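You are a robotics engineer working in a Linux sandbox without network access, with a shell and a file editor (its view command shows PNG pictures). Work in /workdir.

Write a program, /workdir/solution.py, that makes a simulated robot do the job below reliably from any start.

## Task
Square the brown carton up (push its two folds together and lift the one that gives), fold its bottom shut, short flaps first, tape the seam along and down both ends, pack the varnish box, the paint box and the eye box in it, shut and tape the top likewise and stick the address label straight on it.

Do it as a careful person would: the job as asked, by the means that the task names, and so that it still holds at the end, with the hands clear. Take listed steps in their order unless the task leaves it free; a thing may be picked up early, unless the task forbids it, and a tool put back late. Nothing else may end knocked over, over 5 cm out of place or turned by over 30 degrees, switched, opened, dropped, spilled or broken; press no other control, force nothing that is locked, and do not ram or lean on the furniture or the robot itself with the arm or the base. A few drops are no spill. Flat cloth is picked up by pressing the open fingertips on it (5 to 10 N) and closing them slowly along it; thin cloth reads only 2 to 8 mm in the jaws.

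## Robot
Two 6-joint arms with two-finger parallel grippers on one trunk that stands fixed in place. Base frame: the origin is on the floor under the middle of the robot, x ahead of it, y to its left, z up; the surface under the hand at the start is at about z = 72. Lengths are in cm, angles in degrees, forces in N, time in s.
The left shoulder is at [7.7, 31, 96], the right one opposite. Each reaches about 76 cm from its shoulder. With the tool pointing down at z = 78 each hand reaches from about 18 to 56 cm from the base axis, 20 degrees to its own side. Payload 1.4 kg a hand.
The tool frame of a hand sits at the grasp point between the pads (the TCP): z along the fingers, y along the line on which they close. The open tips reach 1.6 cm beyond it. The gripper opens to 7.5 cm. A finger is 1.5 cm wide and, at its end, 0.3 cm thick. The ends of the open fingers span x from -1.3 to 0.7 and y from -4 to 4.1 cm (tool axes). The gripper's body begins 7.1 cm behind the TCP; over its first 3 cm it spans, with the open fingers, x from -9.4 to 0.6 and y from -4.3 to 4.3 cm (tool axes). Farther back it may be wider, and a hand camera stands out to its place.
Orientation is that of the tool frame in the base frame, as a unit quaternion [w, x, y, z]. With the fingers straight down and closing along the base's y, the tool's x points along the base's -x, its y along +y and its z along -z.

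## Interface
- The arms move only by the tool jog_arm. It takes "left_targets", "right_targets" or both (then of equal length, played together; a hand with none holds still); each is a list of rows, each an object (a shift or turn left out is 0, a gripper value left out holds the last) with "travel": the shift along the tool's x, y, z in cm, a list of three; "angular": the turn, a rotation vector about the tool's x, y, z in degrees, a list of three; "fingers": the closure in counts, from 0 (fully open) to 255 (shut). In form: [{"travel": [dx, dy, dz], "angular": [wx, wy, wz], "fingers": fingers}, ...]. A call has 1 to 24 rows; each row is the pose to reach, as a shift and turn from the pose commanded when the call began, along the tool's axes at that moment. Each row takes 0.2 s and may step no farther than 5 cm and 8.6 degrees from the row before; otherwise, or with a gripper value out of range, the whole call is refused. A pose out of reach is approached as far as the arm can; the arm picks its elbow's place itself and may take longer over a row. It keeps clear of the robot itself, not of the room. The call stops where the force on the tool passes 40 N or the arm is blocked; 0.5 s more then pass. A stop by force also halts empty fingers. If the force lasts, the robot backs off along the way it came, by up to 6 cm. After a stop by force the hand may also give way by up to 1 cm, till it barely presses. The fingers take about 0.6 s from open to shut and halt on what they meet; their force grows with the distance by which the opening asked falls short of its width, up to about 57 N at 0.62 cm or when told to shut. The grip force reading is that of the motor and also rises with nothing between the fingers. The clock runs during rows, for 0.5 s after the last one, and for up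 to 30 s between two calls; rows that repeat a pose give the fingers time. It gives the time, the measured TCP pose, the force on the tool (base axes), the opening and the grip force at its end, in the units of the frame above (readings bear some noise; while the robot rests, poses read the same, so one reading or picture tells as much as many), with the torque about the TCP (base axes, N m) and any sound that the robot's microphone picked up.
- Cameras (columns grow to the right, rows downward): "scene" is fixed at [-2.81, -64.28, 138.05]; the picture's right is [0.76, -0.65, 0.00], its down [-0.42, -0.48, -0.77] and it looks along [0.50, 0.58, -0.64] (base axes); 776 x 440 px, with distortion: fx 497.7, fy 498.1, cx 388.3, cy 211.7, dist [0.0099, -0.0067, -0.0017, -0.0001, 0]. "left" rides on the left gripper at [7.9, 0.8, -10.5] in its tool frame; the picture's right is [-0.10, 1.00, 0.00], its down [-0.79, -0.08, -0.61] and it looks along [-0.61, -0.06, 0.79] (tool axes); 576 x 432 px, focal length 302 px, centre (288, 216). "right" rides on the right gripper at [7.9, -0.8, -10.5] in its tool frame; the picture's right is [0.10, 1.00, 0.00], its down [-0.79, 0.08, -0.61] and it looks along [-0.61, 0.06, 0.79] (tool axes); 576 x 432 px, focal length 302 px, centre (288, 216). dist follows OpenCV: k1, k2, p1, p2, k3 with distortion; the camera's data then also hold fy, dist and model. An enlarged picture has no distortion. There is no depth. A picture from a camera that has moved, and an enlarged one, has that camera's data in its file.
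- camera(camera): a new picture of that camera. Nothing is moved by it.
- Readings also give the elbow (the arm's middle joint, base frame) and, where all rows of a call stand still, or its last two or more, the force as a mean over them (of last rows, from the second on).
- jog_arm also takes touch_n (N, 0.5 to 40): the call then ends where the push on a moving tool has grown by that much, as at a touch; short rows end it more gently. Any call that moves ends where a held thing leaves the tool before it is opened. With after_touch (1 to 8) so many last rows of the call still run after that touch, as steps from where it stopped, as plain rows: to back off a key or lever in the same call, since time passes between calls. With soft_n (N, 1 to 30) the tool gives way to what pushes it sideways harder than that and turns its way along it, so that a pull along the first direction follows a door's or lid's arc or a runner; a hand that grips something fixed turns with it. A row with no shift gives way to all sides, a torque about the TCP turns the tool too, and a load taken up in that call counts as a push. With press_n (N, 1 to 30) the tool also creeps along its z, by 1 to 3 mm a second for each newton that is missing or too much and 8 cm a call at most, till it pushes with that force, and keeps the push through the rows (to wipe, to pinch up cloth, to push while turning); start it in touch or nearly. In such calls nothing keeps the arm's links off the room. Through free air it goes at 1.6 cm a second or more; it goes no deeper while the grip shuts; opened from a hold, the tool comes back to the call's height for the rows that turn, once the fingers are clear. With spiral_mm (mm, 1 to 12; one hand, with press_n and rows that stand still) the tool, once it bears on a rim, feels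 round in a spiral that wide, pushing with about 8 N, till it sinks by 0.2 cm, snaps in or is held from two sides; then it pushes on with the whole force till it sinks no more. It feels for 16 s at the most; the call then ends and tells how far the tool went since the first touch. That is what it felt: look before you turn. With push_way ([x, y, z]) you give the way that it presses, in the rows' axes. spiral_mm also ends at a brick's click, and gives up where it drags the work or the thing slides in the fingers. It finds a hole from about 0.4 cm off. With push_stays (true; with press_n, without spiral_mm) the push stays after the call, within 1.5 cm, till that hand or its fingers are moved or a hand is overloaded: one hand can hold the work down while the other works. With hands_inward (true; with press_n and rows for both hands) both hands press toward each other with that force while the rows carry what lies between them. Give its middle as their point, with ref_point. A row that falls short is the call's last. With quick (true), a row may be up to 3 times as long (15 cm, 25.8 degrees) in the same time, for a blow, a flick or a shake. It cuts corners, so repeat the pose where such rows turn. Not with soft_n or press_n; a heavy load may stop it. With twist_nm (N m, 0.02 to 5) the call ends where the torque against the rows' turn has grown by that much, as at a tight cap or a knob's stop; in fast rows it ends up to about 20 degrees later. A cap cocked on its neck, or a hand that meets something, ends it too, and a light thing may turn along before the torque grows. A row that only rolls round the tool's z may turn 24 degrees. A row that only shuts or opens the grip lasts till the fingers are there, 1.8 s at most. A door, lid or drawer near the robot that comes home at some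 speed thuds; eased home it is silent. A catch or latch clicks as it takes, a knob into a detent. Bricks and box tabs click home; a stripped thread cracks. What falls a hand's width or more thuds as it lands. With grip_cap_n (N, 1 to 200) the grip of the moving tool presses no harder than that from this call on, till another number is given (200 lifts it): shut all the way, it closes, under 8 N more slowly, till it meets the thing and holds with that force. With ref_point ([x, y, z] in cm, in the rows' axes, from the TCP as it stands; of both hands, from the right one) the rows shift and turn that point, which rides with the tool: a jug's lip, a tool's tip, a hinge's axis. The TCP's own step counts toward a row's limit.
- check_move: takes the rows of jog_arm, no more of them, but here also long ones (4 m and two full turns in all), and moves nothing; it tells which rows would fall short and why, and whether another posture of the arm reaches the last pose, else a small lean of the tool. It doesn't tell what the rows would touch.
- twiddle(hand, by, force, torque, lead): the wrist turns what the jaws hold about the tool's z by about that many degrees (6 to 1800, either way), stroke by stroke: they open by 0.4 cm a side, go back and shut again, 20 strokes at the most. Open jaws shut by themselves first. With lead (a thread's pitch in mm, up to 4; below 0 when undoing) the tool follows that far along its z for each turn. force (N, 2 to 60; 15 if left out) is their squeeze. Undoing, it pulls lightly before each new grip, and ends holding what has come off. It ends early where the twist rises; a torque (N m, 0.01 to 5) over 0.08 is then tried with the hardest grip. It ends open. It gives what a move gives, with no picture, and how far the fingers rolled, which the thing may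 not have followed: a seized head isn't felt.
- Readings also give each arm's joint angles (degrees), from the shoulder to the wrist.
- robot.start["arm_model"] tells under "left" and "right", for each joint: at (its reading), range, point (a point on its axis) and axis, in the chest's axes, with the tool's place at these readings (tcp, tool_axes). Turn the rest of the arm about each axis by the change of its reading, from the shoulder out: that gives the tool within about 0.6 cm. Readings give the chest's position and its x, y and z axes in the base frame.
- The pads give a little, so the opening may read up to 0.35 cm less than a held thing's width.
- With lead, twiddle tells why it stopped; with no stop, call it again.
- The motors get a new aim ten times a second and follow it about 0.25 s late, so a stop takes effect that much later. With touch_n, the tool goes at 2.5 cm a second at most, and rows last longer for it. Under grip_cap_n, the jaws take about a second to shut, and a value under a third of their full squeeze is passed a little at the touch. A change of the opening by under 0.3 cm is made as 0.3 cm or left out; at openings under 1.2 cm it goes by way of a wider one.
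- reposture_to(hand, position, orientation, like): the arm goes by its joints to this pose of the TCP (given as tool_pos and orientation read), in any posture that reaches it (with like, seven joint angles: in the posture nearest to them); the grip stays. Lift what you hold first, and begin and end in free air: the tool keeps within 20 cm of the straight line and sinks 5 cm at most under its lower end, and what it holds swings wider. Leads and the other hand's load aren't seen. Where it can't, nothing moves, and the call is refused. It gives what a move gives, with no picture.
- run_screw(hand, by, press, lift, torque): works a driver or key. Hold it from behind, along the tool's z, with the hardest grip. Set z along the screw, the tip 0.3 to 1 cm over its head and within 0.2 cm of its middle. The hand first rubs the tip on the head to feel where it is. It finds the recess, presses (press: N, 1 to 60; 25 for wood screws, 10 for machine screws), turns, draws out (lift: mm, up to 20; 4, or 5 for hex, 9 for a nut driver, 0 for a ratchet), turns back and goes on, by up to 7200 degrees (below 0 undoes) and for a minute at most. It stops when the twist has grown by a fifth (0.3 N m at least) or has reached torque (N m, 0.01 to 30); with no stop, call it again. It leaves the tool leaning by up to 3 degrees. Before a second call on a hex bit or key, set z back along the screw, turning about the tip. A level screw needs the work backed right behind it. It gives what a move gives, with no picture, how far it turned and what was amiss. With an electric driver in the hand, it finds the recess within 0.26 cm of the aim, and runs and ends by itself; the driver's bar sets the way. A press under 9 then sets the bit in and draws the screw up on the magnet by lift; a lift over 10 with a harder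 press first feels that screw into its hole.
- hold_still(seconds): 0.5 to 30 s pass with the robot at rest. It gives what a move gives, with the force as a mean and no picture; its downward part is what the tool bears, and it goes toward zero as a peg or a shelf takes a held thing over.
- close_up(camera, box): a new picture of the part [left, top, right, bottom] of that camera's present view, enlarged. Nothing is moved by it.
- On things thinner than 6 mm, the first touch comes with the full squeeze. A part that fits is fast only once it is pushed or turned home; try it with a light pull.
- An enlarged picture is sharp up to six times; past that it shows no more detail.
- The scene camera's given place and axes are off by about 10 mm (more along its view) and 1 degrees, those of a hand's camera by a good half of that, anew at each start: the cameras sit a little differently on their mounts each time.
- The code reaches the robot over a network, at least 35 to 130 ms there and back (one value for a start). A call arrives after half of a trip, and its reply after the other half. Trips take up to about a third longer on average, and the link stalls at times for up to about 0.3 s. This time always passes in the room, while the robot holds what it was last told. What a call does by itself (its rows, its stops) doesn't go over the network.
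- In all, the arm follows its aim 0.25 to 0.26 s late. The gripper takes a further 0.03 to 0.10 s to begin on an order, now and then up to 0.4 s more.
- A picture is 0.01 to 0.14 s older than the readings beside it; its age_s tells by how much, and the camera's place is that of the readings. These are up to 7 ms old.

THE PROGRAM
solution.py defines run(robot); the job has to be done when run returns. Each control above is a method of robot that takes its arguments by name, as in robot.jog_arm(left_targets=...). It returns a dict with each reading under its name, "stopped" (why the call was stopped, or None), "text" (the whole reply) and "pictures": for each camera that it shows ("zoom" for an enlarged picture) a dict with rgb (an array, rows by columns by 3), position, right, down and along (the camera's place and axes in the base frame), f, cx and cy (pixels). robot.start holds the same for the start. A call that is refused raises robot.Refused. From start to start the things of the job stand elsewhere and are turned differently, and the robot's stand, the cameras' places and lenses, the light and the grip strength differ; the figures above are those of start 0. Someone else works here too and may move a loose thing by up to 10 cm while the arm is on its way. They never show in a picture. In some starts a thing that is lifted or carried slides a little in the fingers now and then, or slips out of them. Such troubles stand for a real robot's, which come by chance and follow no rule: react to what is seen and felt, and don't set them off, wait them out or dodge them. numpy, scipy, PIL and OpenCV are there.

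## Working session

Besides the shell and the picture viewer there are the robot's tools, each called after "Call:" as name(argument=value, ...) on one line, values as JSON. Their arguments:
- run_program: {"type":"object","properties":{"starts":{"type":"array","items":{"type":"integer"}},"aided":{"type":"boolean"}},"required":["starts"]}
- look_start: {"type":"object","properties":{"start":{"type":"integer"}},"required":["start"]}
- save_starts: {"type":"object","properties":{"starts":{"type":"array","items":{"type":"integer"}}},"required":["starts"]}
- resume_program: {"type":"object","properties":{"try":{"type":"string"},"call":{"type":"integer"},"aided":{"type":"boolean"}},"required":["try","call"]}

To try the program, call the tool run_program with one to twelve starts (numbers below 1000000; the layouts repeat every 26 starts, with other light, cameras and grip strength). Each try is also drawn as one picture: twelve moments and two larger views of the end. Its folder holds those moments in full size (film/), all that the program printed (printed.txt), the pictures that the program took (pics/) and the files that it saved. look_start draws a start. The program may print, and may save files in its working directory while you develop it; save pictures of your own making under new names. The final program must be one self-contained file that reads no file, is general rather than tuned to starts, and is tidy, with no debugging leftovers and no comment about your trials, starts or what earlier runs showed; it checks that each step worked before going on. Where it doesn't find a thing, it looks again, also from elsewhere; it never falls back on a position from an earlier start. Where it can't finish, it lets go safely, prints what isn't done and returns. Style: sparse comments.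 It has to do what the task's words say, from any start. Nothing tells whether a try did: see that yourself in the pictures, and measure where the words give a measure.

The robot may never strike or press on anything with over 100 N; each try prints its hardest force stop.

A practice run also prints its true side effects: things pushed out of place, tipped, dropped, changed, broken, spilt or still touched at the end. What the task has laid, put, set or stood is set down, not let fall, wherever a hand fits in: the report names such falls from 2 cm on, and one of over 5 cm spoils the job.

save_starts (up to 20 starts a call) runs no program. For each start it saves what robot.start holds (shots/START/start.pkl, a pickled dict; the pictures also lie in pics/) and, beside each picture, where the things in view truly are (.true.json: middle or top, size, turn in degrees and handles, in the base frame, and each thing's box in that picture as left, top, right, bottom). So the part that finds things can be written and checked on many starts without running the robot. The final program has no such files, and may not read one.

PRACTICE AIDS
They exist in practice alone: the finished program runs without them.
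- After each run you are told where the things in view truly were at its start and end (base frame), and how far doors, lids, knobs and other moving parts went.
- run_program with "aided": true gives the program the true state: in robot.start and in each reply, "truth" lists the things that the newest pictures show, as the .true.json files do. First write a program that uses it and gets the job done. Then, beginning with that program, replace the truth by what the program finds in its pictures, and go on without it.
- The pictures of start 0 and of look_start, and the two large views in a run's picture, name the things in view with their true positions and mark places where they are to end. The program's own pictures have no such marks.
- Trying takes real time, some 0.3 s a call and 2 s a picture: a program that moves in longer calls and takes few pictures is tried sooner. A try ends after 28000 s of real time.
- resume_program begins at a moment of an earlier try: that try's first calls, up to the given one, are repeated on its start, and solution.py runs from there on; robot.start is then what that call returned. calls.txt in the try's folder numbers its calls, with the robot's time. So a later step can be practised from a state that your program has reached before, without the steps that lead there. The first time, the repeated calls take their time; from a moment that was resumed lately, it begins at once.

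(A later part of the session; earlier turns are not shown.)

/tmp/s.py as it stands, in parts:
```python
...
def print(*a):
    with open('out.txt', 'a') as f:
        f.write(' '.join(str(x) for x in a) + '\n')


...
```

View /tmp/m.png

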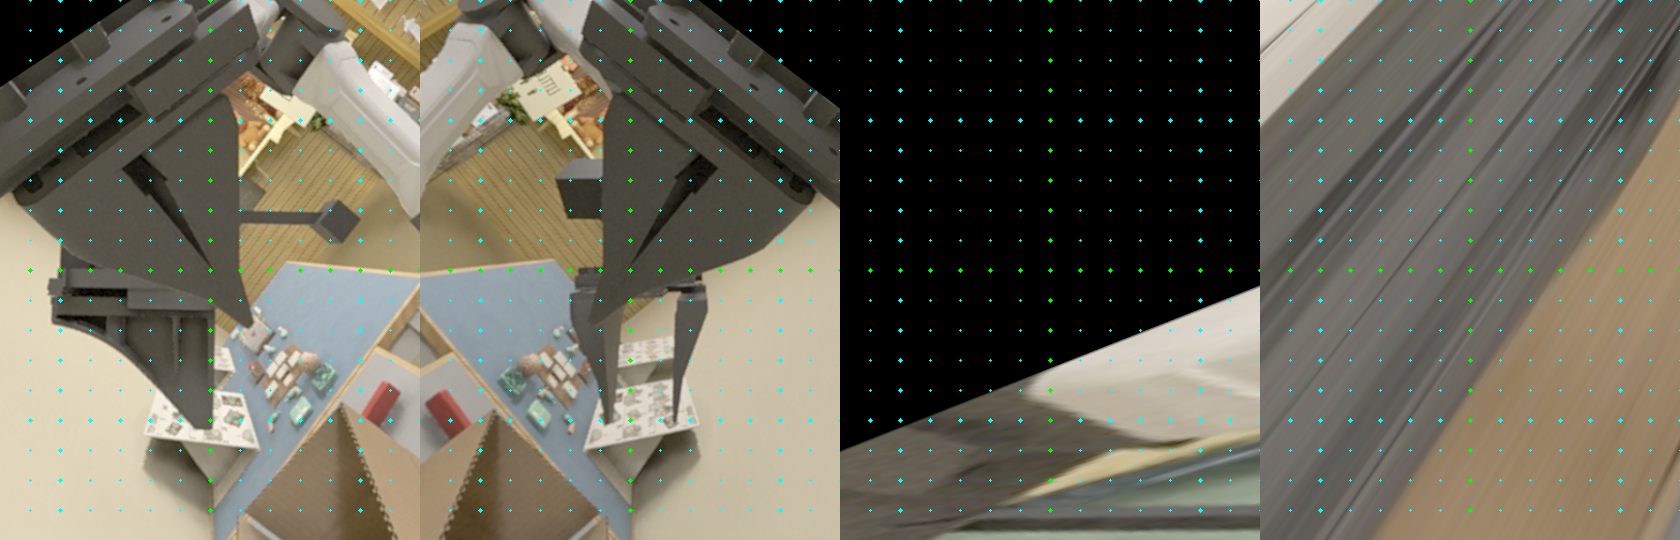

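```bash
cd /workdir && ls -la . src exp tools && cat src/a_kin.py src/b_rig.py
```

```text
.:
total 80
drwxr-xr-x  9 agent agent  4096 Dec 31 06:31 .
drwxr-xr-x 22 root  root   4096 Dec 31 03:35 ..
-rw-r--r--  1 agent agent  5022 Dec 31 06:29 dev.py
drwxr-xr-x  2 agent agent  4096 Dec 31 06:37 exp
-rw-r--r--  1 agent agent  2124 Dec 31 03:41 kin.py
-rw-r--r--  1 agent agent  8038 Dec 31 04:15 lib.py
drwxr-xr-x  2 agent agent  4096 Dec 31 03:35 pics
drwxr-xr-x 38 agent agent  4096 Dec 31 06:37 runs
drwxr-xr-x 28 agent agent  4096 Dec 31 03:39 shots
-rw-r--r--  1 agent agent 19234 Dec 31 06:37 solution.py
drwxr-xr-x  2 agent agent  4096 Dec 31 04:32 src
drwxr-xr-x  3 agent agent  4096 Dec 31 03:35 start0
drwxr-xr-x  2 agent agent  4096 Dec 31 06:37 tools

exp:
total 24
drwxr-xr-x 2 agent agent 4096 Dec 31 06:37 .
drwxr-xr-x 9 agent agent 4096 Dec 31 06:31 ..
-rw-r--r-- 1 agent agent 1302 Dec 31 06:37 e1.py
-rw-r--r-- 1 agent agent 2665 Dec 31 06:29 sq.py
-rw-r--r-- 1 agent agent 1426 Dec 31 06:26 tripod.py
-rw-r--r-- 1 agent agent  338 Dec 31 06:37 up.py

src:
total 20
drwxr-xr-x 2 agent agent 4096 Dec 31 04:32 .
drwxr-xr-x 9 agent agent 4096 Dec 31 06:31 ..
-rw-r--r-- 1 agent agent 3841 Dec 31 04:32 a_kin.py
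-rw-r--r-- 1 agent agent 5211 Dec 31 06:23 b_rig.py

tools:
total 36
drwxr-xr-x 2 agent agent 4096 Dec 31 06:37 .
drwxr-xr-x 9 agent agent 4096 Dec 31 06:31 ..
-rw-r--r-- 1 agent agent  857 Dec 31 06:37 b.py
-rw-r--r-- 1 agent agent 1438 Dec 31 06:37 dry.py
-rw-r--r-- 1 agent agent  601 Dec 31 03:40 mont.py
-rwxr-xr-x 1 agent agent  315 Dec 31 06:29 r.sh
-rw-r--r-- 1 agent agent 2037 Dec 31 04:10 reach.py
-rw-r--r-- 1 agent agent 2860 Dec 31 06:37 truth.pkl
-rw-r--r-- 1 agent agent 1481 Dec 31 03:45 vt.py
import math

import cv2
import numpy as np
from scipy.optimize import least_squares
from scipy.spatial.transform import Rotation

X, Y, Z = np.eye(3)
HANDS = ('left', 'right')
SIDE = {'left': 1.0, 'right': -1.0}


class Halt(Exception):
    """A step cannot be finished."""


# ---------------------------------------------------------------- geometry

def vec(*a):
    return np.array(a, float)


def unit(v):
    return np.asarray(v, float) / np.linalg.norm(v)


def rot(axis, deg):
    return cv2.Rodrigues(unit(axis) * math.radians(deg))[0]


def sin(deg):
    return np.sin(np.radians(deg))


def cos(deg):
    return np.cos(np.radians(deg))


def wrap(deg, period=360):
    return (deg + period / 2) % period - period / 2


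def heading(v):
    return math.degrees(math.atan2(v[1], v[0]))


def pose(p, R=np.eye(3)):
    T = np.eye(4)
    T[:3, :3], T[:3, 3] = R, p
    return T


def axes(z, x):
    z = unit(z)
    x = unit(x - np.dot(x, z) * z)
    return np.column_stack([x, np.cross(z, x), z])


def inv(T):
    return pose(-T[:3, :3].T @ T[:3, 3], T[:3, :3].T)


def apply(T, P):
    return np.asarray(P, float) @ T[:3, :3].T + T[:3, 3]


def shifted(T, d):
    return pose(T[:3, 3] + d, T[:3, :3])


def turn_vector(R):
    return Rotation.from_matrix(R).as_rotvec(degrees=True)


def apart(A, B):
    c = (np.trace(A[:3, :3].T @ B[:3, :3]) - 1) / 2
    return np.linalg.norm(A[:3, 3] - B[:3, 3]), math.degrees(math.acos(min(1, max(-1, c))))


def blend(A, B, t):
    w = np.radians(turn_vector(A[:3, :3].T @ B[:3, :3]))
    return pose(A[:3, 3] + t * (B[:3, 3] - A[:3, 3]), A[:3, :3] @ cv2.Rodrigues(w * t)[0])


# -------------------------------------------------------------- kinematics

LOW = vec(-148, -88, 2, -88, 2, -118)
HIGH = vec(173, 118, 175, 88, 178, 118)
HAND0 = np.array([[0, 0, 1.0], [0, 1, 0], [-1, 0, 0]])
WRIST_TO_TCP = vec(4.4, 0, 16.63)
UPPER, FORE = 26.4, math.hypot(24.5, 6)
TIP = vec(0, 0, 1.6)
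DOWN = np.diag([-1.0, 1, -1])


def tip_at(p, R):
    return pose(p - R @ TIP, R)


def chain(hand, q):
    """The TCP pose, and a point on each joint's axis with its direction."""
    s = SIDE[hand]
    R1 = rot(Z, -s * q[0])
    p1 = vec(6, 30 * s, 96)
    p2 = p1 + 2 * R1[:, 0]
    p3 = p2 + R1 @ vec(sin(q[1]), 0, cos(q[1])) * UPPER
    p4 = p3 + R1 @ rot(Y, q[1] + q[2] - 90) @ vec(24.5, 0, 6)
    R4 = R1 @ rot(Y, q[1] + q[2] + q[3] - 90)
    p5 = p4 + 7.4 * R4[:, 0]
    R = R4 @ rot(Z, s * (q[4] - 90)) @ rot(X, -s * q[5]) @ HAND0
    ways = [-s * Z, R1[:, 1], R1[:, 1], R1[:, 1], s * R4[:, 2], -s * R[:, 2]]
    return pose(p5 + R @ WRIST_TO_TCP, R), np.array([p1, p2, p3, p4, p5, p5]), np.array(ways)


def forward(hand, q):
    return chain(hand, q)[0]


def inverse(hand, T):
    """Joint angles, and their least distance from a limit (negative: out of reach)."""
    s = SIDE[hand]
    w = T[:3, 3] - T[:3, :3] @ WRIST_TO_TCP - (6, 30 * s, 96)
    yaw = heading(w)
    M = rot(Z, -yaw) @ T[:3, :3] @ HAND0.T
    pitch, side, roll = math.atan2(-M[2, 0], M[0, 0]), math.asin(min(1, max(-1, M[1, 0]))), math.atan2(-M[1, 2], M[1, 1])
    r, h = math.hypot(w[0], w[1]) - 2 - 7.4 * math.cos(pitch), w[2] + 7.4 * math.sin(pitch)
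    d = math.hypot(r, h)
    bend = math.acos(min(1, max(-1, (d * d - UPPER ** 2 - FORE ** 2) / (2 * UPPER * FORE))))
    q2 = math.degrees(math.atan2(r, h) - math.atan2(FORE * math.sin(bend), UPPER + FORE * math.cos(bend)))
    q3 = math.degrees(bend + math.atan2(6, 24.5))
    q = vec(-s * yaw, q2, q3, math.degrees(pitch) - q2 - q3 + 90, 90 + s * math.degrees(side), -s * math.degrees(roll))
    return q, min((q - LOW).min(), (HIGH - q).min(), (UPPER + FORE - 0.3 - d) * 8)


def leverage(hand, q, point):
    """Joint torques (N m) per newton at a point given in the tool frame."""
    T, at, ways = chain(hand, q)
    return np.cross(ways, apply(T, point) - at) / 100


# ------------------------------------------------------------------ motion

STIFFNESS = np.radians(vec(80, 80, 80, 10, 10, 10))
NO_FORCE = np.zeros(3)


class Arm:
    """One arm. Its soft joints are commanded ahead by their friction and by the load they are to bear."""

    def __init__(self, hand, reading):
        self.hand = hand
        self.point = TIP
        self.weight, self.weight_at = 0.0, TIP
        self.read(reading)
        self.restart()

    def read(self, reading):
        h = self.hand
        self.at = pose(reading[h + '_tool_pos'], Rotation.from_quat(reading[h + '_orientation'], scalar_first=True).as_matrix())
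        self.gap = reading[h + '_finger_gap']

    def restart(self):
        self.aim = self.sent = self.at
        self.force, self.drag = NO_FORCE, np.zeros(6)

    @property
    def q(self):
        return inverse(self.hand, self.aim)[0]

    @property
    def tip(self):
        return apply(self.at, self.point)

    def lead(self, q):
        reach = np.linalg.norm((chain(self.hand, q)[1][4] - (6, 30 * SIDE[self.hand], 0))[:2])
        friction = vec(0.25, 0.02 * reach, 0.62, 0.5, 0.38, 0.36)
        return friction * self.drag + vec(0, 0.05, -0.2, 0, 0, 0) + leverage(self.hand, q, self.weight_at) @ Z * self.weight / STIFFNESS

    def command(self, T, force):
        q, room = inverse(self.hand, T)
        if room < -1.5:
            raise Halt(f'the {self.hand} hand cannot reach {T[:3, 3].round()} {q.round()}')
        self.drag = np.clip(self.drag + (q - self.q) / 0.12, -1, 1)
        self.aim, self.force = T, force
        q = np.clip(q + self.lead(q) + leverage(self.hand, q, self.point) @ force / STIFFNESS, LOW + 0.3, HIGH - 0.3)
        q[2] = max(q[2], 26)
        return q

    def felt(self):
        """The force that the work point exerts, from how far the joints are held back."""
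        q = inverse(self.hand, self.at)[0]
        lag = inverse(self.hand, self.sent)[0] - q - self.lead(q)
        return np.linalg.lstsq(leverage(self.hand, q, self.point) / STIFFNESS[:, None], lag, rcond=None)[0]


class Rig:
    def __init__(self, robot):
        self.robot = robot
        self.arms = {h: Arm(h, robot.start) for h in HANDS}
        self.left, self.right = self.arms['left'], self.arms['right']

    def call(self, name, **args):
        reply = getattr(self.robot, name)(**args)
        if 'left_tool_pos' in reply:
            for arm in self.arms.values():
                arm.read(reply)
        return reply

    def follow(self, paths, gaps=None, **options):
        """Play equally long lists of (pose, force), a row each. True if nothing stopped them."""
        rows = {h: [inverse(h, self.arms[h].sent)[0]] for h in paths}
        for steps in zip(*paths.values()):
            goal = {h: self.arms[h].command(*step) for h, step in zip(paths, steps)}
            spans = [apart(forward(h, rows[h][-1]), forward(h, goal[h])) for h in paths]
            parts = max(1, *(math.ceil(max(d / 4.3, a / 7.6)) for d, a in spans))
            for h in paths:
                rows[h] += list(np.linspace(rows[h][-1], goal[h], parts + 1)[1:])
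        for first in range(1, len(next(iter(rows.values()))), 24):
            args = dict(options)
            for h in paths:
                arm, poses = self.arms[h], [forward(h, q) for q in rows[h][first:first + 24]]
                grip = {'fingers': int(round(255 * (1 - gaps[h] / 7.5)))} if gaps and h in gaps else {}
                args[h + '_targets'] = [dict(travel=D[:3, 3].tolist(), angular=turn_vector(D[:3, :3]).tolist(), **grip)
                                        for D in (inv(arm.sent) @ T for T in poses)]
                arm.sent = poses[-1]
            if self.call('jog_arm', **args)['stopped']:
                for h in paths:
                    self.arms[h].restart()
                return False
        return True

    def line(self, goals, forces=None, step=2.5, turn=6.0, rest=0, **options):
        """Straight moves, with the forces ramped along them."""
        forces = forces or {}
        count = 1
        for h, T in goals.items():
            d, a = apart(self.arms[h].aim, T)
            count = max(count, math.ceil(max(d / step, a / turn, np.linalg.norm(forces.get(h, NO_FORCE) - self.arms[h].force) / 4)))
        ts = [(i + 1) / count for i in range(count)] + [1] * rest
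        return self.follow({h: [(blend(self.arms[h].aim, T, t), self.arms[h].force * (1 - t) + forces.get(h, NO_FORCE) * t) for t in ts]
                            for h, T in goals.items()}, **options)

    def swing(self, goals, **options):
        """Moves that are straight in the joints."""
        ends = {h: (self.arms[h].q, inverse(h, T)[0]) for h, T in goals.items()}
        count = max(math.ceil(max(np.abs(b - a)[:3].max() / 4.5, np.abs(b - a).max() / 7, 1)) for a, b in ends.values())
        return self.follow({h: [(forward(h, q), NO_FORCE) for q in np.linspace(a, b, count + 1)[1:-1]] + [(goals[h], NO_FORCE)]
                            for h, (a, b) in ends.items()}, **options)

    def grip(self, hand, gap, rows=4, **options):
        arm = self.arms[hand]
        return self.follow({hand: [(arm.aim, arm.force)] * rows}, {hand: gap}, **options)
```

```bash
cd /workdir && cat dev.py tools/b.py tools/dry.py tools/r.sh tools/vt.py exp/sq.py exp/up.py
```

```text
# ---- development only
import pickle, builtins
np.set_printoptions(precision=2, suppress=True, linewidth=170)
DRY = globals().get("DRY", False)


def print(*a):
    with open('out.txt', 'a') as f:
        f.write(' '.join(str(x) for x in a) + '\n')


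_Rig = Rig


class Rig(_Rig):
    def __init__(s, robot):
        _Rig.__init__(s, robot)
        s.n, s.mem, s.truth = 0, {}, robot.start.get('truth')
        if STATE:
            st = pickle.loads(bytes.fromhex(STATE))
            s.n, s.mem = st['n'], st['mem']
            for h in HANDS:
                s.arms[h].__dict__.update(st['arms'][h])

    def call(s, name, **k):
        r = _Rig.call(s, name, **k)
        s.n += 1
        if r.get('truth'):
            s.truth = r['truth']
        if r.get('stopped'):
            print('STOP', s.n, r['stopped'][:110])
        s.last = r
        if name != 'jog_arm':
            s.note()
        return r

    def follow(s, *a, **k):
        ok = _Rig.follow(s, *a, **k)
        s.note()
        return ok

    def note(s):
        r = {k: v for k, v in s.last.items() if k != 'pictures'}
        pics = {c: {k: v for k, v in p.items() if k != 'rgb'} for c, p in s.last.get('pictures', {}).items()}
        with open('log.pkl', 'ab') as f:
            pickle.dump(dict(n=s.n, arms={h: a.__dict__ for h, a in s.arms.items()}, mem=s.mem, r=r, pics=pics), f)

    def pic(s, cam, box=None):
        r = s.call('camera', camera=cam) if box is None else s.call('close_up', camera=cam, box=[float(b) for b in box])
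        return r['pictures'][cam if box is None else 'zoom']

    def things(s):
        return {t['name'].replace('brown carton ', ''): t for t in s.truth or []}

    def show(s, tag='', hands=HANDS):
        for h in hands:
            a = s.arms[h]
            print(s.n, tag, h[0], a.tip, 'err', a.tip - apply(a.aim, a.point), turn_vector(a.at[:3, :3] @ a.aim[:3, :3].T).round(1), 'felt', a.felt().round(1), 'gap', a.gap)


def flaps(g, tag='', cam='scene', box=None):
    g.pic(cam, box)
    t = g.things()
    c = t.get('brown carton', {})
    print(g.n, tag, 'C', c.get('centre'), c.get('yaw'), c.get('tilt'), ' '.join(sorted(('%s=%.0f' % (n.split()[-2][0].upper() + n[0] if 'flap' in n else 'w' + n[0], v['now'])) for n, v in t.items() if 'now' in v and 'back wall' not in n)))


def cam_mount(h):
    s = SIDE[h]
    along = unit([-0.61, -0.06 * s, 0.79])
    return pose(vec(7.9, 0.8 * s, -10.5), axes(along, vec(-0.10 * s, 1, 0)))


def eye_pose(h, eye, target):
    best = None
    R0 = axes(vec(*target) - eye, vec(0.01, 1, 0.02))
    for a in range(0, 360, 10):
        T = pose(eye, R0 @ rot(Z, a)) @ inv(cam_mount(h))
        q, room = inverse(h, T)
        score = min(room, 25) - abs(q[5]) / 20
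        if best is None or score > best[0]:
            best = score, T
    return best[1]


def zoom_at(g, cam, P, half):
    p = g.pic(cam)
    d = np.asarray(P, float) - p['position']
    u, v = p['cx'] + p['f'] * (d @ p['right']) / (d @ p['along']), p['cy'] + p['f'] * (d @ p['down']) / (d @ p['along'])
    H, W = p['rgb'].shape[:2]
    hv = half * H / W
    u, v = np.clip(u, half, W - half), np.clip(v, hv, H - hv)
    return g.pic(cam, [u - half, v - hv, u + half, v + hv])


def guarded(f):
    def run(robot):
        try:
            f(Rig(robot))
        except Halt as e:
            import traceback
            print('HALT', e, [(f.name, f.lineno) for f in traceback.extract_tb(e.__traceback__)][1:-2])
    return run


def true_tube(g):
    """Frame on the front wall's outer face: x to the top, y to the left wall, z to the back wall."""
    t = g.things()
    th = next((t[k]['now'] for k in ('right wall', 'left wall') if k in t), 180 - t['back wall']['now'] if 'back wall' in t else 90)
    d, n = vec(0, -cos(th), sin(th)) * 15, vec(0, sin(th), cos(th)) * 0.175
    mid = dict(front=vec(0, 0, 0.175), left=vec(0, 10.5, 0.35) + d / 2 + n, right=vec(0, -10.5, 0.35) + d / 2 - n, back=vec(0, 0, 0.525) + d)
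    P = [(vec(-4.5, 0, 7.8), t['inside']['top'])] if 'inside' in t else []
    for w, m in mid.items():
        k = 'brown carton' if w == 'front' else w + ' wall'
        if k in t:
            P.append((m, t[k]['centre']))
        for e, s in (('bottom', -1), ('top', 1)):
            if f'{w} {e} flap' in t:
                P.append((m + X * s * (5.1 if w in ('front', 'back') else 4.7), t[f'{w} {e} flap']['pivot']))
    A, B = np.array([p[0] for p in P]), np.array([p[1] for p in P], float)
    R = Rotation.align_vectors(B - B.mean(0), A - A.mean(0))[0].as_matrix()
    return pose(B.mean(0) - R @ A.mean(0), R), th


def flaps(g, tag='', cam='scene', box=None):
    g.pic(cam, box)
    t = g.things()
    K, th = true_tube(g)
    print(g.n, tag, 'C', apply(K, vec(0, 0, 7.85)).round(1), 'hd %.0f' % (heading(K[:3, 1]) - 90), 'top', K[:3, 0].round(2), 'roll %.0f th %.1f' % (K[2, 1] * 57, th),
          ' '.join(sorted(('%s=%.0f' % (n.split()[-2][0].upper() + n[0], v['now'])) for n, v in t.items() if 'flap' in n and abs(v['now']) > 1.5)))
    return K, th
import sys,pickle,glob
# usage: b.py exp.py [try call]
st=''
if len(sys.argv)>2:
    d=glob.glob(f'/workdir/runs/{sys.argv[2]}*')[0]
    f=open(d+'/log.pkl','rb');best=None
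    while True:
        try: e=pickle.load(f)
        except EOFError: break
        if e['n']==int(sys.argv[3]): best=e
        if e['n']<=int(sys.argv[3]) and e['r'].get('truth'): pickle.dump(e['r']['truth'],open('/workdir/tools/truth.pkl','wb'))
    arms=best['arms'] if 'arms' in best else {h:dict(aim=T,sent=T) for h,T in best['cmd'].items()}
    st=pickle.dumps(dict(arms=arms,n=best['n'],mem=best['mem'])).hex()
src=''.join(open(f).read() for f in sorted(glob.glob('/workdir/src/*.py')))+f"\nSTATE='{st}'\n"+open('/workdir/dev.py').read()
for p in sys.argv[1].split(','): src+='\n'+open('/workdir/'+p).read()
open('/workdir/solution.py','w').write(src)
compile(src,'s','exec')
"""dry.py start: kinematic dry run of solution.py (hands go exactly to their aims) to catch Halts."""
import sys,pickle,json,glob,os,traceback
s=int(sys.argv[1])%26
src=open('/workdir/solution.py').read()
start=pickle.load(open(f'/workdir/shots/{s}/start.pkl','rb'))
tr={}
for f in glob.glob(f'/workdir/shots/{s}/pics/*.true.json'):
    for t in json.load(open(f))['things']: tr[t['name']]=t
start['truth']=list(tr.values())
if os.path.exists('/workdir/tools/truth.pkl') and "STATE=''" not in src: start['truth']=pickle.load(open('/workdir/tools/truth.pkl','rb'))
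os.makedirs('/tmp/dry',exist_ok=True);os.chdir('/tmp/dry')
for f in glob.glob('*'): os.remove(f)
M={'DRY':True};exec(compile(src,'/workdir/solution.py','exec'),M)
class Fake:
    Refused=Exception
    def __init__(s): s.start=start
R=M['_Rig'];n=[0,0]
def call(self,name,**a):
    n[0]+=1;n[1]+=len(a.get('left_targets') or a.get('right_targets') or [])
    for h,arm in self.arms.items():
        arm.at=arm.aim
        for r in a.get(h+'_targets',[]):
            if 'fingers' in r: arm.gap=7.5*(1-r['fingers']/255)
    p=start['pictures'];return dict(stopped=None,pictures={**p,'zoom':p['scene']},text='')
R.call=call
try: M['run'](Fake())
except Exception: traceback.print_exc(limit=-3)
out=open('out.txt').read().splitlines() if os.path.exists('out.txt') else []
print('\n'.join(l[:200] for l in (out if len(sys.argv)>2 else out[-1:])));print('calls',n[0],'rows',n[1])
#!/bin/bash
# r.sh [sed-range] [cols] [scale]: show the newest try
cd /workdir; D=$(ls -d runs/* | tail -1); echo $D; cat $D/out.txt 2>/dev/null | sed "s/top //; s/\[ */[/g; s/  */ /g" | cut -c1-200
[ -n "$1" ] && python3 tools/mont.py /tmp/m.png ${2:-3} ${3:-0.6} $(ls $D/pics/*.png | grep -v /000_ | sed -n "$1")
import json,glob,pickle,sys,numpy as np,cv2
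sys.path.insert(0,'/workdir')
from kin import *
np.set_printoptions(precision=2,suppress=True,linewidth=160)
def loadpic(f):
    f=glob.glob(f)[0]
    p={k:(np.array(v) if isinstance(v,list) else v) for k,v in json.load(open(f[:-4]+'.json')).items()}
    p['rgb']=cv2.imread(f)[:,:,::-1].copy(); return p
def proj(p,P):
    d=np.asarray(P,float)-p['position'];z=d@p['along']
    x,y=(d@p['right'])/z,(d@p['down'])/z
    if 'dist' in p:
        k1,k2,p1,p2,k3=p['dist'];r=x*x+y*y;s=1+k1*r+k2*r*r+k3*r**3
        x,y=x*s+2*p1*x*y+p2*(r+2*x*x),y*s+p1*(r+2*y*y)+2*p2*x*y
    return np.stack([p['cx']+p['f']*x,p['cy']+p.get('fy',p['f'])*y],-1)
def ortho(p,O,U,V,w,h,k=20):
    a,b=np.meshgrid((np.arange(int(w*k))/k-w/2),-(np.arange(int(h*k))/k-h/2))
    P=np.asarray(O)+a[...,None]*U+b[...,None]*V
    m=proj(p,P).astype(np.float32)
    im=cv2.remap(p['rgb'],m[...,0],m[...,1],cv2.INTER_LINEAR)
    return im
def grid(im,w,h,k,step=2):
    im=im.copy()
    for a in range(-int(w/2)//step*step+step,int(w/2)+1,step):
        for b in range(-int(h/2)//step*step+step,int(h/2)+1,step):
            cv2.circle(im,(int((a+w/2)*k),int((h/2-b)*k)),2 if a%10==0 or b%10==0 else 1,(0,255,255) if a and b else (0,255,0),-1)
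    return im
def save(f,im): cv2.imwrite(f,im[:,:,::-1])
def log(t):
    f=open(glob.glob(f'/workdir/runs/{t}*')[0]+'/log.pkl','rb');L=[]
    while True:
        try: L.append(pickle.load(f))
        except EOFError: return L
def true_flat(g):
    t = g.things()['inside']
    R = rot(Z, t['yaw'] + 90)
    return pose(vec(t['top'][0], t['top'][1], 72) + 4.5 * R[:, 0], R)


def square(g, K):
    L, R = g.left, g.right
    Q = K[:3, :3]
    n = Q[:, 1]
    RL = Q @ rot(X, -26) @ rot(Y, -3) @ DOWN
    RR = Q @ rot(X, 29) @ rot(Y, -3) @ DOWN
    gl, gr = 0.2, 1.25
    L.point, R.point = vec(0, -gl / 2 - 0.3, 1.6), vec(0, gr / 2 + 0.3, 1.6)
    left = lambda y, z: pose(apply(K, vec(-1, y, z)) - RL @ L.point, RL)
    right = lambda y, z: pose(apply(K, vec(-1, y, z)) - RR @ R.point, RR)
    here = lambda a: apply(inv(K), a.tip)
    g.swing(dict(left=left(12.5, 12), right=right(-28, 14)), gaps=dict(left=gl, right=gr))
    g.line(dict(left=left(12.5, 2), right=right(-28, 3)))
    g.line(dict(left=left(12.5, -0.7), right=right(-28, 0)), step=1, rest=1); g.show('table')
    zl, zr = here(L)[2], here(R)[2]
    g.line(dict(left=left(8.5, zl - 0.6), right=right(-23.5, zr - 0.5)), step=1, rest=1); g.show('touch')
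    yl, yr = here(L)[1], here(R)[1]
    F = lambda f, down=0: dict(left=-n * f - Z * (3 + f / 4), right=n * f - Z * down)
    g.line(dict(left=left(yl, zl), right=right(yr, zr)), F(12, 2), rest=1)
    g.line(dict(left=left(yl, zl), right=right(yr, zr + 3)), F(14), step=0.7, rest=1)
    for f in range(16, 36, 2):
        ok = g.line(dict(left=left(yl, zl), right=right(yr, zr + 3)), F(f), rest=2)
        if flaps(g, f, 'right', [280, 200, 320, 230])[1] > 5 or DRY or not ok:
            break
    else:
        raise Halt('shut')
    g.show('gave')
    yl, yr = here(L)[1], here(R)[1]
    y0 = yr + 15 * cos(15)
    def corner(a, r=15):
        return y0 - r * cos(a), zr - 0.5 + r * sin(a)
    for a, f in [(22, 14), (35, 10), (50, 8), (65, 6), (80, 5)]:
        g.line(dict(left=left(yl, zl), right=right(*corner(a))), F(f, f * a / 70), step=1.5); g.show(a, ['right']); flaps(g, a, cam='right')


def over_bend(g):
    L, R = g.left, g.right
    K, th = flaps(g)
    n = unit(K[:3, 1] * (1, 1, 0))
    T0, T1 = R.at, L.aim
    arm = lambda a: 15 * (-n * cos(a) + Z * sin(a))
    at = lambda a, r=1: shifted(T0, arm(a) * r - arm(th))
    F = lambda a: dict(right=-arm(a) * 0.7 + np.cross(arm(a), K[:3, 0]) * 0.2)
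    g.line(dict(right=at(th)), F(th))
    g.line(dict(left=shifted(T1, 1.5 * n + 7 * Z)))
    g.line(dict(left=shifted(T1, 12 * n + 22 * Z - 5 * X) @ pose(vec(0, 0, 0), rot(Y, 10))))
    for a in (100, 112, 124, 137):
        g.line(dict(right=at(a)), F(a) if a < 115 else dict(right=-9 * Z), step=1.2); flaps(g, a)
    g.line(dict(right=at(115, 1.02)), step=1.5)
    g.line(dict(right=at(98, 1.3)), step=1.5)
    L.point = R.point = TIP
    return flaps(g)
def box_frame(g, tag=''):
    K, th = flaps(g, tag)
    C = apply(K, vec(0, -7.5 * cos(th), 7.85))
    return pose(vec(C[0], C[1], 72), rot(Z, heading(K[:3, 1]) - 90))


def lean_pose(B, h, p, lean, pitch, roll):
    s = SIDE[h]
    return tip_at(apply(B, p), B[:3, :3] @ rot(Y, pitch - 90) @ rot(X, -s * lean) @ DOWN @ rot(Z, s * roll))
```

```bash
cd /workdir && cat exp/e1.py && cat tools/reach.py && ls runs/033_start30 runs/033_start30/film | head -50 && cat runs/033_start30/out.txt | tail -8 && cat shots/4/pics/000_scene.true.json | python3 -c "
import json,sys
d=json.load(sys.stdin)
for t in d['things']: print(t)
print([k for k in d])"
```

```text
@guarded
def run(g):
    L, R = g.left, g.right
    B = box_frame(g, 'free')
    g.swing({h: lean_pose(B, h, vec(0, SIDE[h] * 17, 30), 20, 60, 0) for h in HANDS})
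    T = pose(vec(36, -14, 108), rot(Y, -50) @ DOWN)
    for r, eye in ((0, vec(27, 14, 116)), (80, vec(27, 14, 116))):
        g.swing(dict(right=T @ pose(vec(0, 0, 0), rot(Z, r)), left=eye_pose('left', eye, apply(T, vec(0, 0, -9)))), gaps=dict(right=0 if r == 0 else 4))
        g.pic('left'); g.pic('scene')
    g.swing({h: lean_pose(B, h, vec(0, SIDE[h] * 17, 30), 20, 60, 0) for h in HANDS}, gaps=dict(right=0))
    rim = 17.2
    def at(a, r, down=0):
        out = np.interp(a, [0, 45, 90], [2.4, 1.9, 0]) * vec(0, 1, -1)
        return {h: lean_pose(B, h, vec(2, SIDE[h] * (10.7 - r * sin(a) + out[1]), rim + r * cos(a) + out[2] - down), np.interp(a, [0, 90, 135], [0, 20, 22]), np.interp(a, [0, 90, 135], [68, 75, 80]), 80) for h in HANDS}
    g.swing(at(0, 9.5)); flaps(g, 'by')
    for a, r, d in ((0, 7.5, 0), (0, 7.5, 1.8), (15, 7.5, 1.8), (30, 7.5, 1.8), (45, 7.3, 1.5), (70, 6.3, 1.2), (90, 5.5, 1), (115, 5.3, 1), (135, 5, 1), (140, 5, 2)):
        g.line(at(a, r, d), step=1, rest=1); flaps(g, a); print('     ', L.felt().round(1), R.felt().round(1))
    g.line(at(90, 5.5), step=1)
    g.line(at(30, 9), step=1); flaps(g)
import sys,math; sys.path.insert(0,'tools')
from vt import *
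def inv(s,p,R):
    w=p-R@vec(4.4,0,16.63)-vec(6,30*s,96)
    yaw=math.atan2(w[1],w[0]);c,n=math.cos(yaw),math.sin(yaw)
    M=np.array([[c,n,0],[-n,c,0],[0,0,1]])@R@HAND0.T
    side=math.asin(max(-1,min(1,M[1,0])));pitch=math.atan2(-M[2,0],M[0,0]);roll=math.atan2(-M[1,2],M[1,1])
    r,h=math.hypot(w[0],w[1])-2-7.4*math.cos(pitch),w[2]+7.4*math.sin(pitch)
    d,fore=math.hypot(r,h),math.hypot(24.5,6)
    bend=math.acos(max(-1,min(1,(d*d-26.4**2-fore**2)/(2*26.4*fore))))
    q2=math.degrees(math.atan2(r,h)-math.atan2(fore*math.sin(bend),26.4+fore*math.cos(bend)))
    q3=math.degrees(bend+math.atan2(6,24.5))
    q=vec(-s*math.degrees(yaw),q2,q3,math.degrees(pitch)-q2-q3+90,90+s*math.degrees(side),-s*math.degrees(roll))
    return q,min((q-LOW).min(),(HIGH-q).min(),(26.4+fore-.3-d)*8)
def grasp(kind,ga,ug):
    c,s=math.cos(math.radians(ga)),math.sin(math.radians(ga))
    z=vec(s,0,-c); x=vec(c,0,s)*(1 if kind=='A' else -1)
    return pose(vec(ug,-1.7,0),axes(z,x))
def gun(P,t,phi):
    c,s=math.cos(math.radians(phi)),math.sin(math.radians(phi))
    u=-(t*c+Z*s); v=-(t*s-Z*c); R=np.column_stack([u,v,np.cross(u,v)])
    return pose(P-R@vec(14.1,-5,0),R)
def path(C,yaw,top):
    t=vec(math.cos(math.radians(yaw)),math.sin(math.radians(yaw)),0)
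    return [gun(vec(*C,top+dz)+t*a,t,phi) for a,dz,phi in [(-11.75,-6,112),(-11.75,1,108),(0,1.25,70),(11.75,1,38),(11.75,-6,38),(12.5,-6,60)]]
if __name__=='__main__':
  for kind in 'AB':
    res=[]
    for yaw in range(-180,180,15):
        best=(-99,)
        for cx in (38,44):
          for cy in (-35,-25,-15,-5):
            Ps=path((cx,cy),yaw,82.1)+path((cx,cy),yaw,89.6)
            for ga in (-20,0,15,30,45):
              for ug in (-5,-11):
                H=grasp(kind,ga,ug); m=99
                for G in Ps:
                    T=G@H; m=min(m,inv(-1,T[:3,3],T[:3,:3])[1])
                    if m<best[0]: break
                if m>best[0]: best=(round(m,1),cx,cy,ga,ug)
        print(kind,yaw,best)
runs/033_start30:
calls.txt
film
film.png
log.pkl
out.txt
pics
printed.txt
solution.py

runs/033_start30/film:
00_32s.png
01_45s.png
02_50s.png
03_58s.png
04_66s.png
05_67s.png
06_70s.png
07_72s.png
08_75s.png
09_77s.png
10_79s.png
11_81s.png
79 115 C [ 37.8 -24.   84.6] hd -8 top [-0.  0. -1.] roll 0 th 84.3 Bl=2 Br=40
      [ 0.1  0.4 -0.9] [ 0.1 -0.   0. ]
81 135 C [ 38.1 -24.3  84.6] hd -8 top [ 0.  0. -1.] roll 0 th 85.4 Bl=5 Br=40 Tb=4
      [ 1.7  0.2 -4.8] [ 0.  -0.1 -0.3]
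83 150 C [ 38.  -24.4  84.6] hd -8 top [ 0.  0. -1.] roll 0 th 84.3 Br=40
      [ 0.5  0.3 -2.2] [-0.2 -0.1  0.7]
85  C [ 38.  -24.4  84.6] hd -8 top [ 0.  0. -1.] roll 0 th 84.3 Br=40
87  C [ 38.  -24.4  84.6] hd -8 top [ 0.  0. -1.] roll 0 th 84.3 Br=40
{'name': 'brown carton', 'centre': [38.8, -14.5, 72.2], 'size': [21.0, 10.1, 0.4], 'yaw': -90.0, 'tilt': 0, 'foot_top_z': [72.0, 72.3]}
{'name': 'varnish box', 'centre': [31.3, 28.8, 74.1], 'size': [10.5, 4.3, 4.3], 'yaw': 90.0, 'tilt': 0, 'foot_top_z': [72.0, 76.3], 'box': [261, 127, 295, 161]}
{'name': 'brown carton inside', 'top': [34.3, -14.5, 79.8], 'size': [19.8, 13.8], 'yaw': -90.0}
{'name': 'paint box', 'centre': [27.0, 3.2, 73.6], 'size': [9.0, 5.0, 3.2], 'yaw': -145.0, 'tilt': 0, 'foot_top_z': [72.0, 75.2], 'box': [311, 186, 336, 220]}
{'name': 'eye box', 'centre': [27.3, 19.8, 73.4], 'size': [6.2, 4.0, 2.8], 'yaw': -170.0, 'tilt': 0, 'foot_top_z': [72.0, 74.8], 'box': [275, 158, 300, 182]}
{'name': 'address label', 'centre': [50.3, 12.0, 79.5], 'size': [7.6, 11.4, 0.0], 'yaw': -90.0, 'tilt': 0, 'foot_top_z': [79.4, 79.6], 'box': [339, 112, 377, 137]}
{'name': 'brown carton left wall', 'centre': [38.8, -11.5, 72.8], 'moves': 'turns', 'axis': [-1.0, 0.0, 0.0], 'pivot': [38.8, -19.0, 72.9], 'now': 2.0, 'shut_open': [90.0, 0.0], 'box': [371, 188, 420, 235]}
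{'name': 'brown carton left bottom flap', 'centre': [30.3, -11.5, 72.8], 'handles': [[27.3, -13.9, 72.9]], 'moves': 'turns', 'axis': [0.0, -1.0, 0.03], 'pivot': [34.1, -11.5, 72.8], 'now': 0.0, 'shut_open': [90.0, 0.0], 'box': [367, 214, 396, 252]}
{'name': 'brown carton front bottom flap', 'centre': [29.9, -14.5, 72.2], 'handles': [[26.9, -11.1, 72.2]], 'moves': 'turns', 'axis': [0.0, 1.0, 0.0], 'pivot': [33.7, -14.5, 72.2], 'now': 0.0, 'shut_open': [90.0, 0.0], 'box': [366, 237, 396, 268]}
{'name': 'brown carton left top flap', 'centre': [47.3, -11.5, 72.8], 'handles': [[50.3, -11.5, 72.8]], 'moves': 'turns', 'axis': [0.0, 1.0, -0.03], 'pivot': [43.5, -11.5, 72.8], 'now': 0.0, 'shut_open': [90.0, 0.0], 'box': [385, 176, 438, 214]}
{'name': 'brown carton back wall', 'centre': [38.8, -29.5, 73.1], 'moves': 'turns', 'axis': [-1.0, 0.0, 0.0], 'pivot': [38.8, -40.0, 72.9], 'now': 178.0, 'shut_open': [90.0, 0.0], 'box': [396, 214, 479, 284]}
{'name': 'brown carton back bottom flap', 'centre': [29.9, -29.5, 73.1], 'handles': [[26.9, -32.9, 73.1]], 'moves': 'turns', 'axis': [0.0, -1.0, 0.0], 'pivot': [33.7, -29.5, 73.1], 'now': 0.0, 'shut_open': [90.0, 0.0], 'box': [377, 237, 452, 302]}
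{'name': 'brown carton front top flap', 'centre': [47.7, -14.5, 72.2], 'handles': [[50.7, -14.5, 72.2]], 'moves': 'turns', 'axis': [0.0, -1.0, 0.0], 'pivot': [43.9, -14.5, 72.2], 'now': 0.0, 'shut_open': [90.0, 0.0], 'box': [421, 200, 438, 215]}
{'name': 'brown carton back top flap', 'centre': [47.7, -29.5, 73.1], 'handles': [[50.6, -29.5, 73.1]], 'moves': 'turns', 'axis': [0.0, 1.0, 0.0], 'pivot': [43.9, -29.5, 73.1], 'now': 0.0, 'shut_open': [90.0, 0.0], 'box': [423, 200, 495, 259]}
{'name': 'label feeder', 'centre': [52.9, 12.0, 75.7], 'size': [12.0, 11.8, 7.5], 'yaw': -90.0, 'tilt': 0, 'foot_top_z': [72.0, 79.5], 'box': [342, 105, 382, 139]}
{'name': 'leaflet', 'centre': [69.2, -22.0, 85.3], 'size': [42.0, 19.3, 26.5], 'yaw': -90.0, 'tilt': 0, 'foot_top_z': [72.0, 98.5], 'box': [420, 62, 578, 233]}
['time_s', 'things']
```

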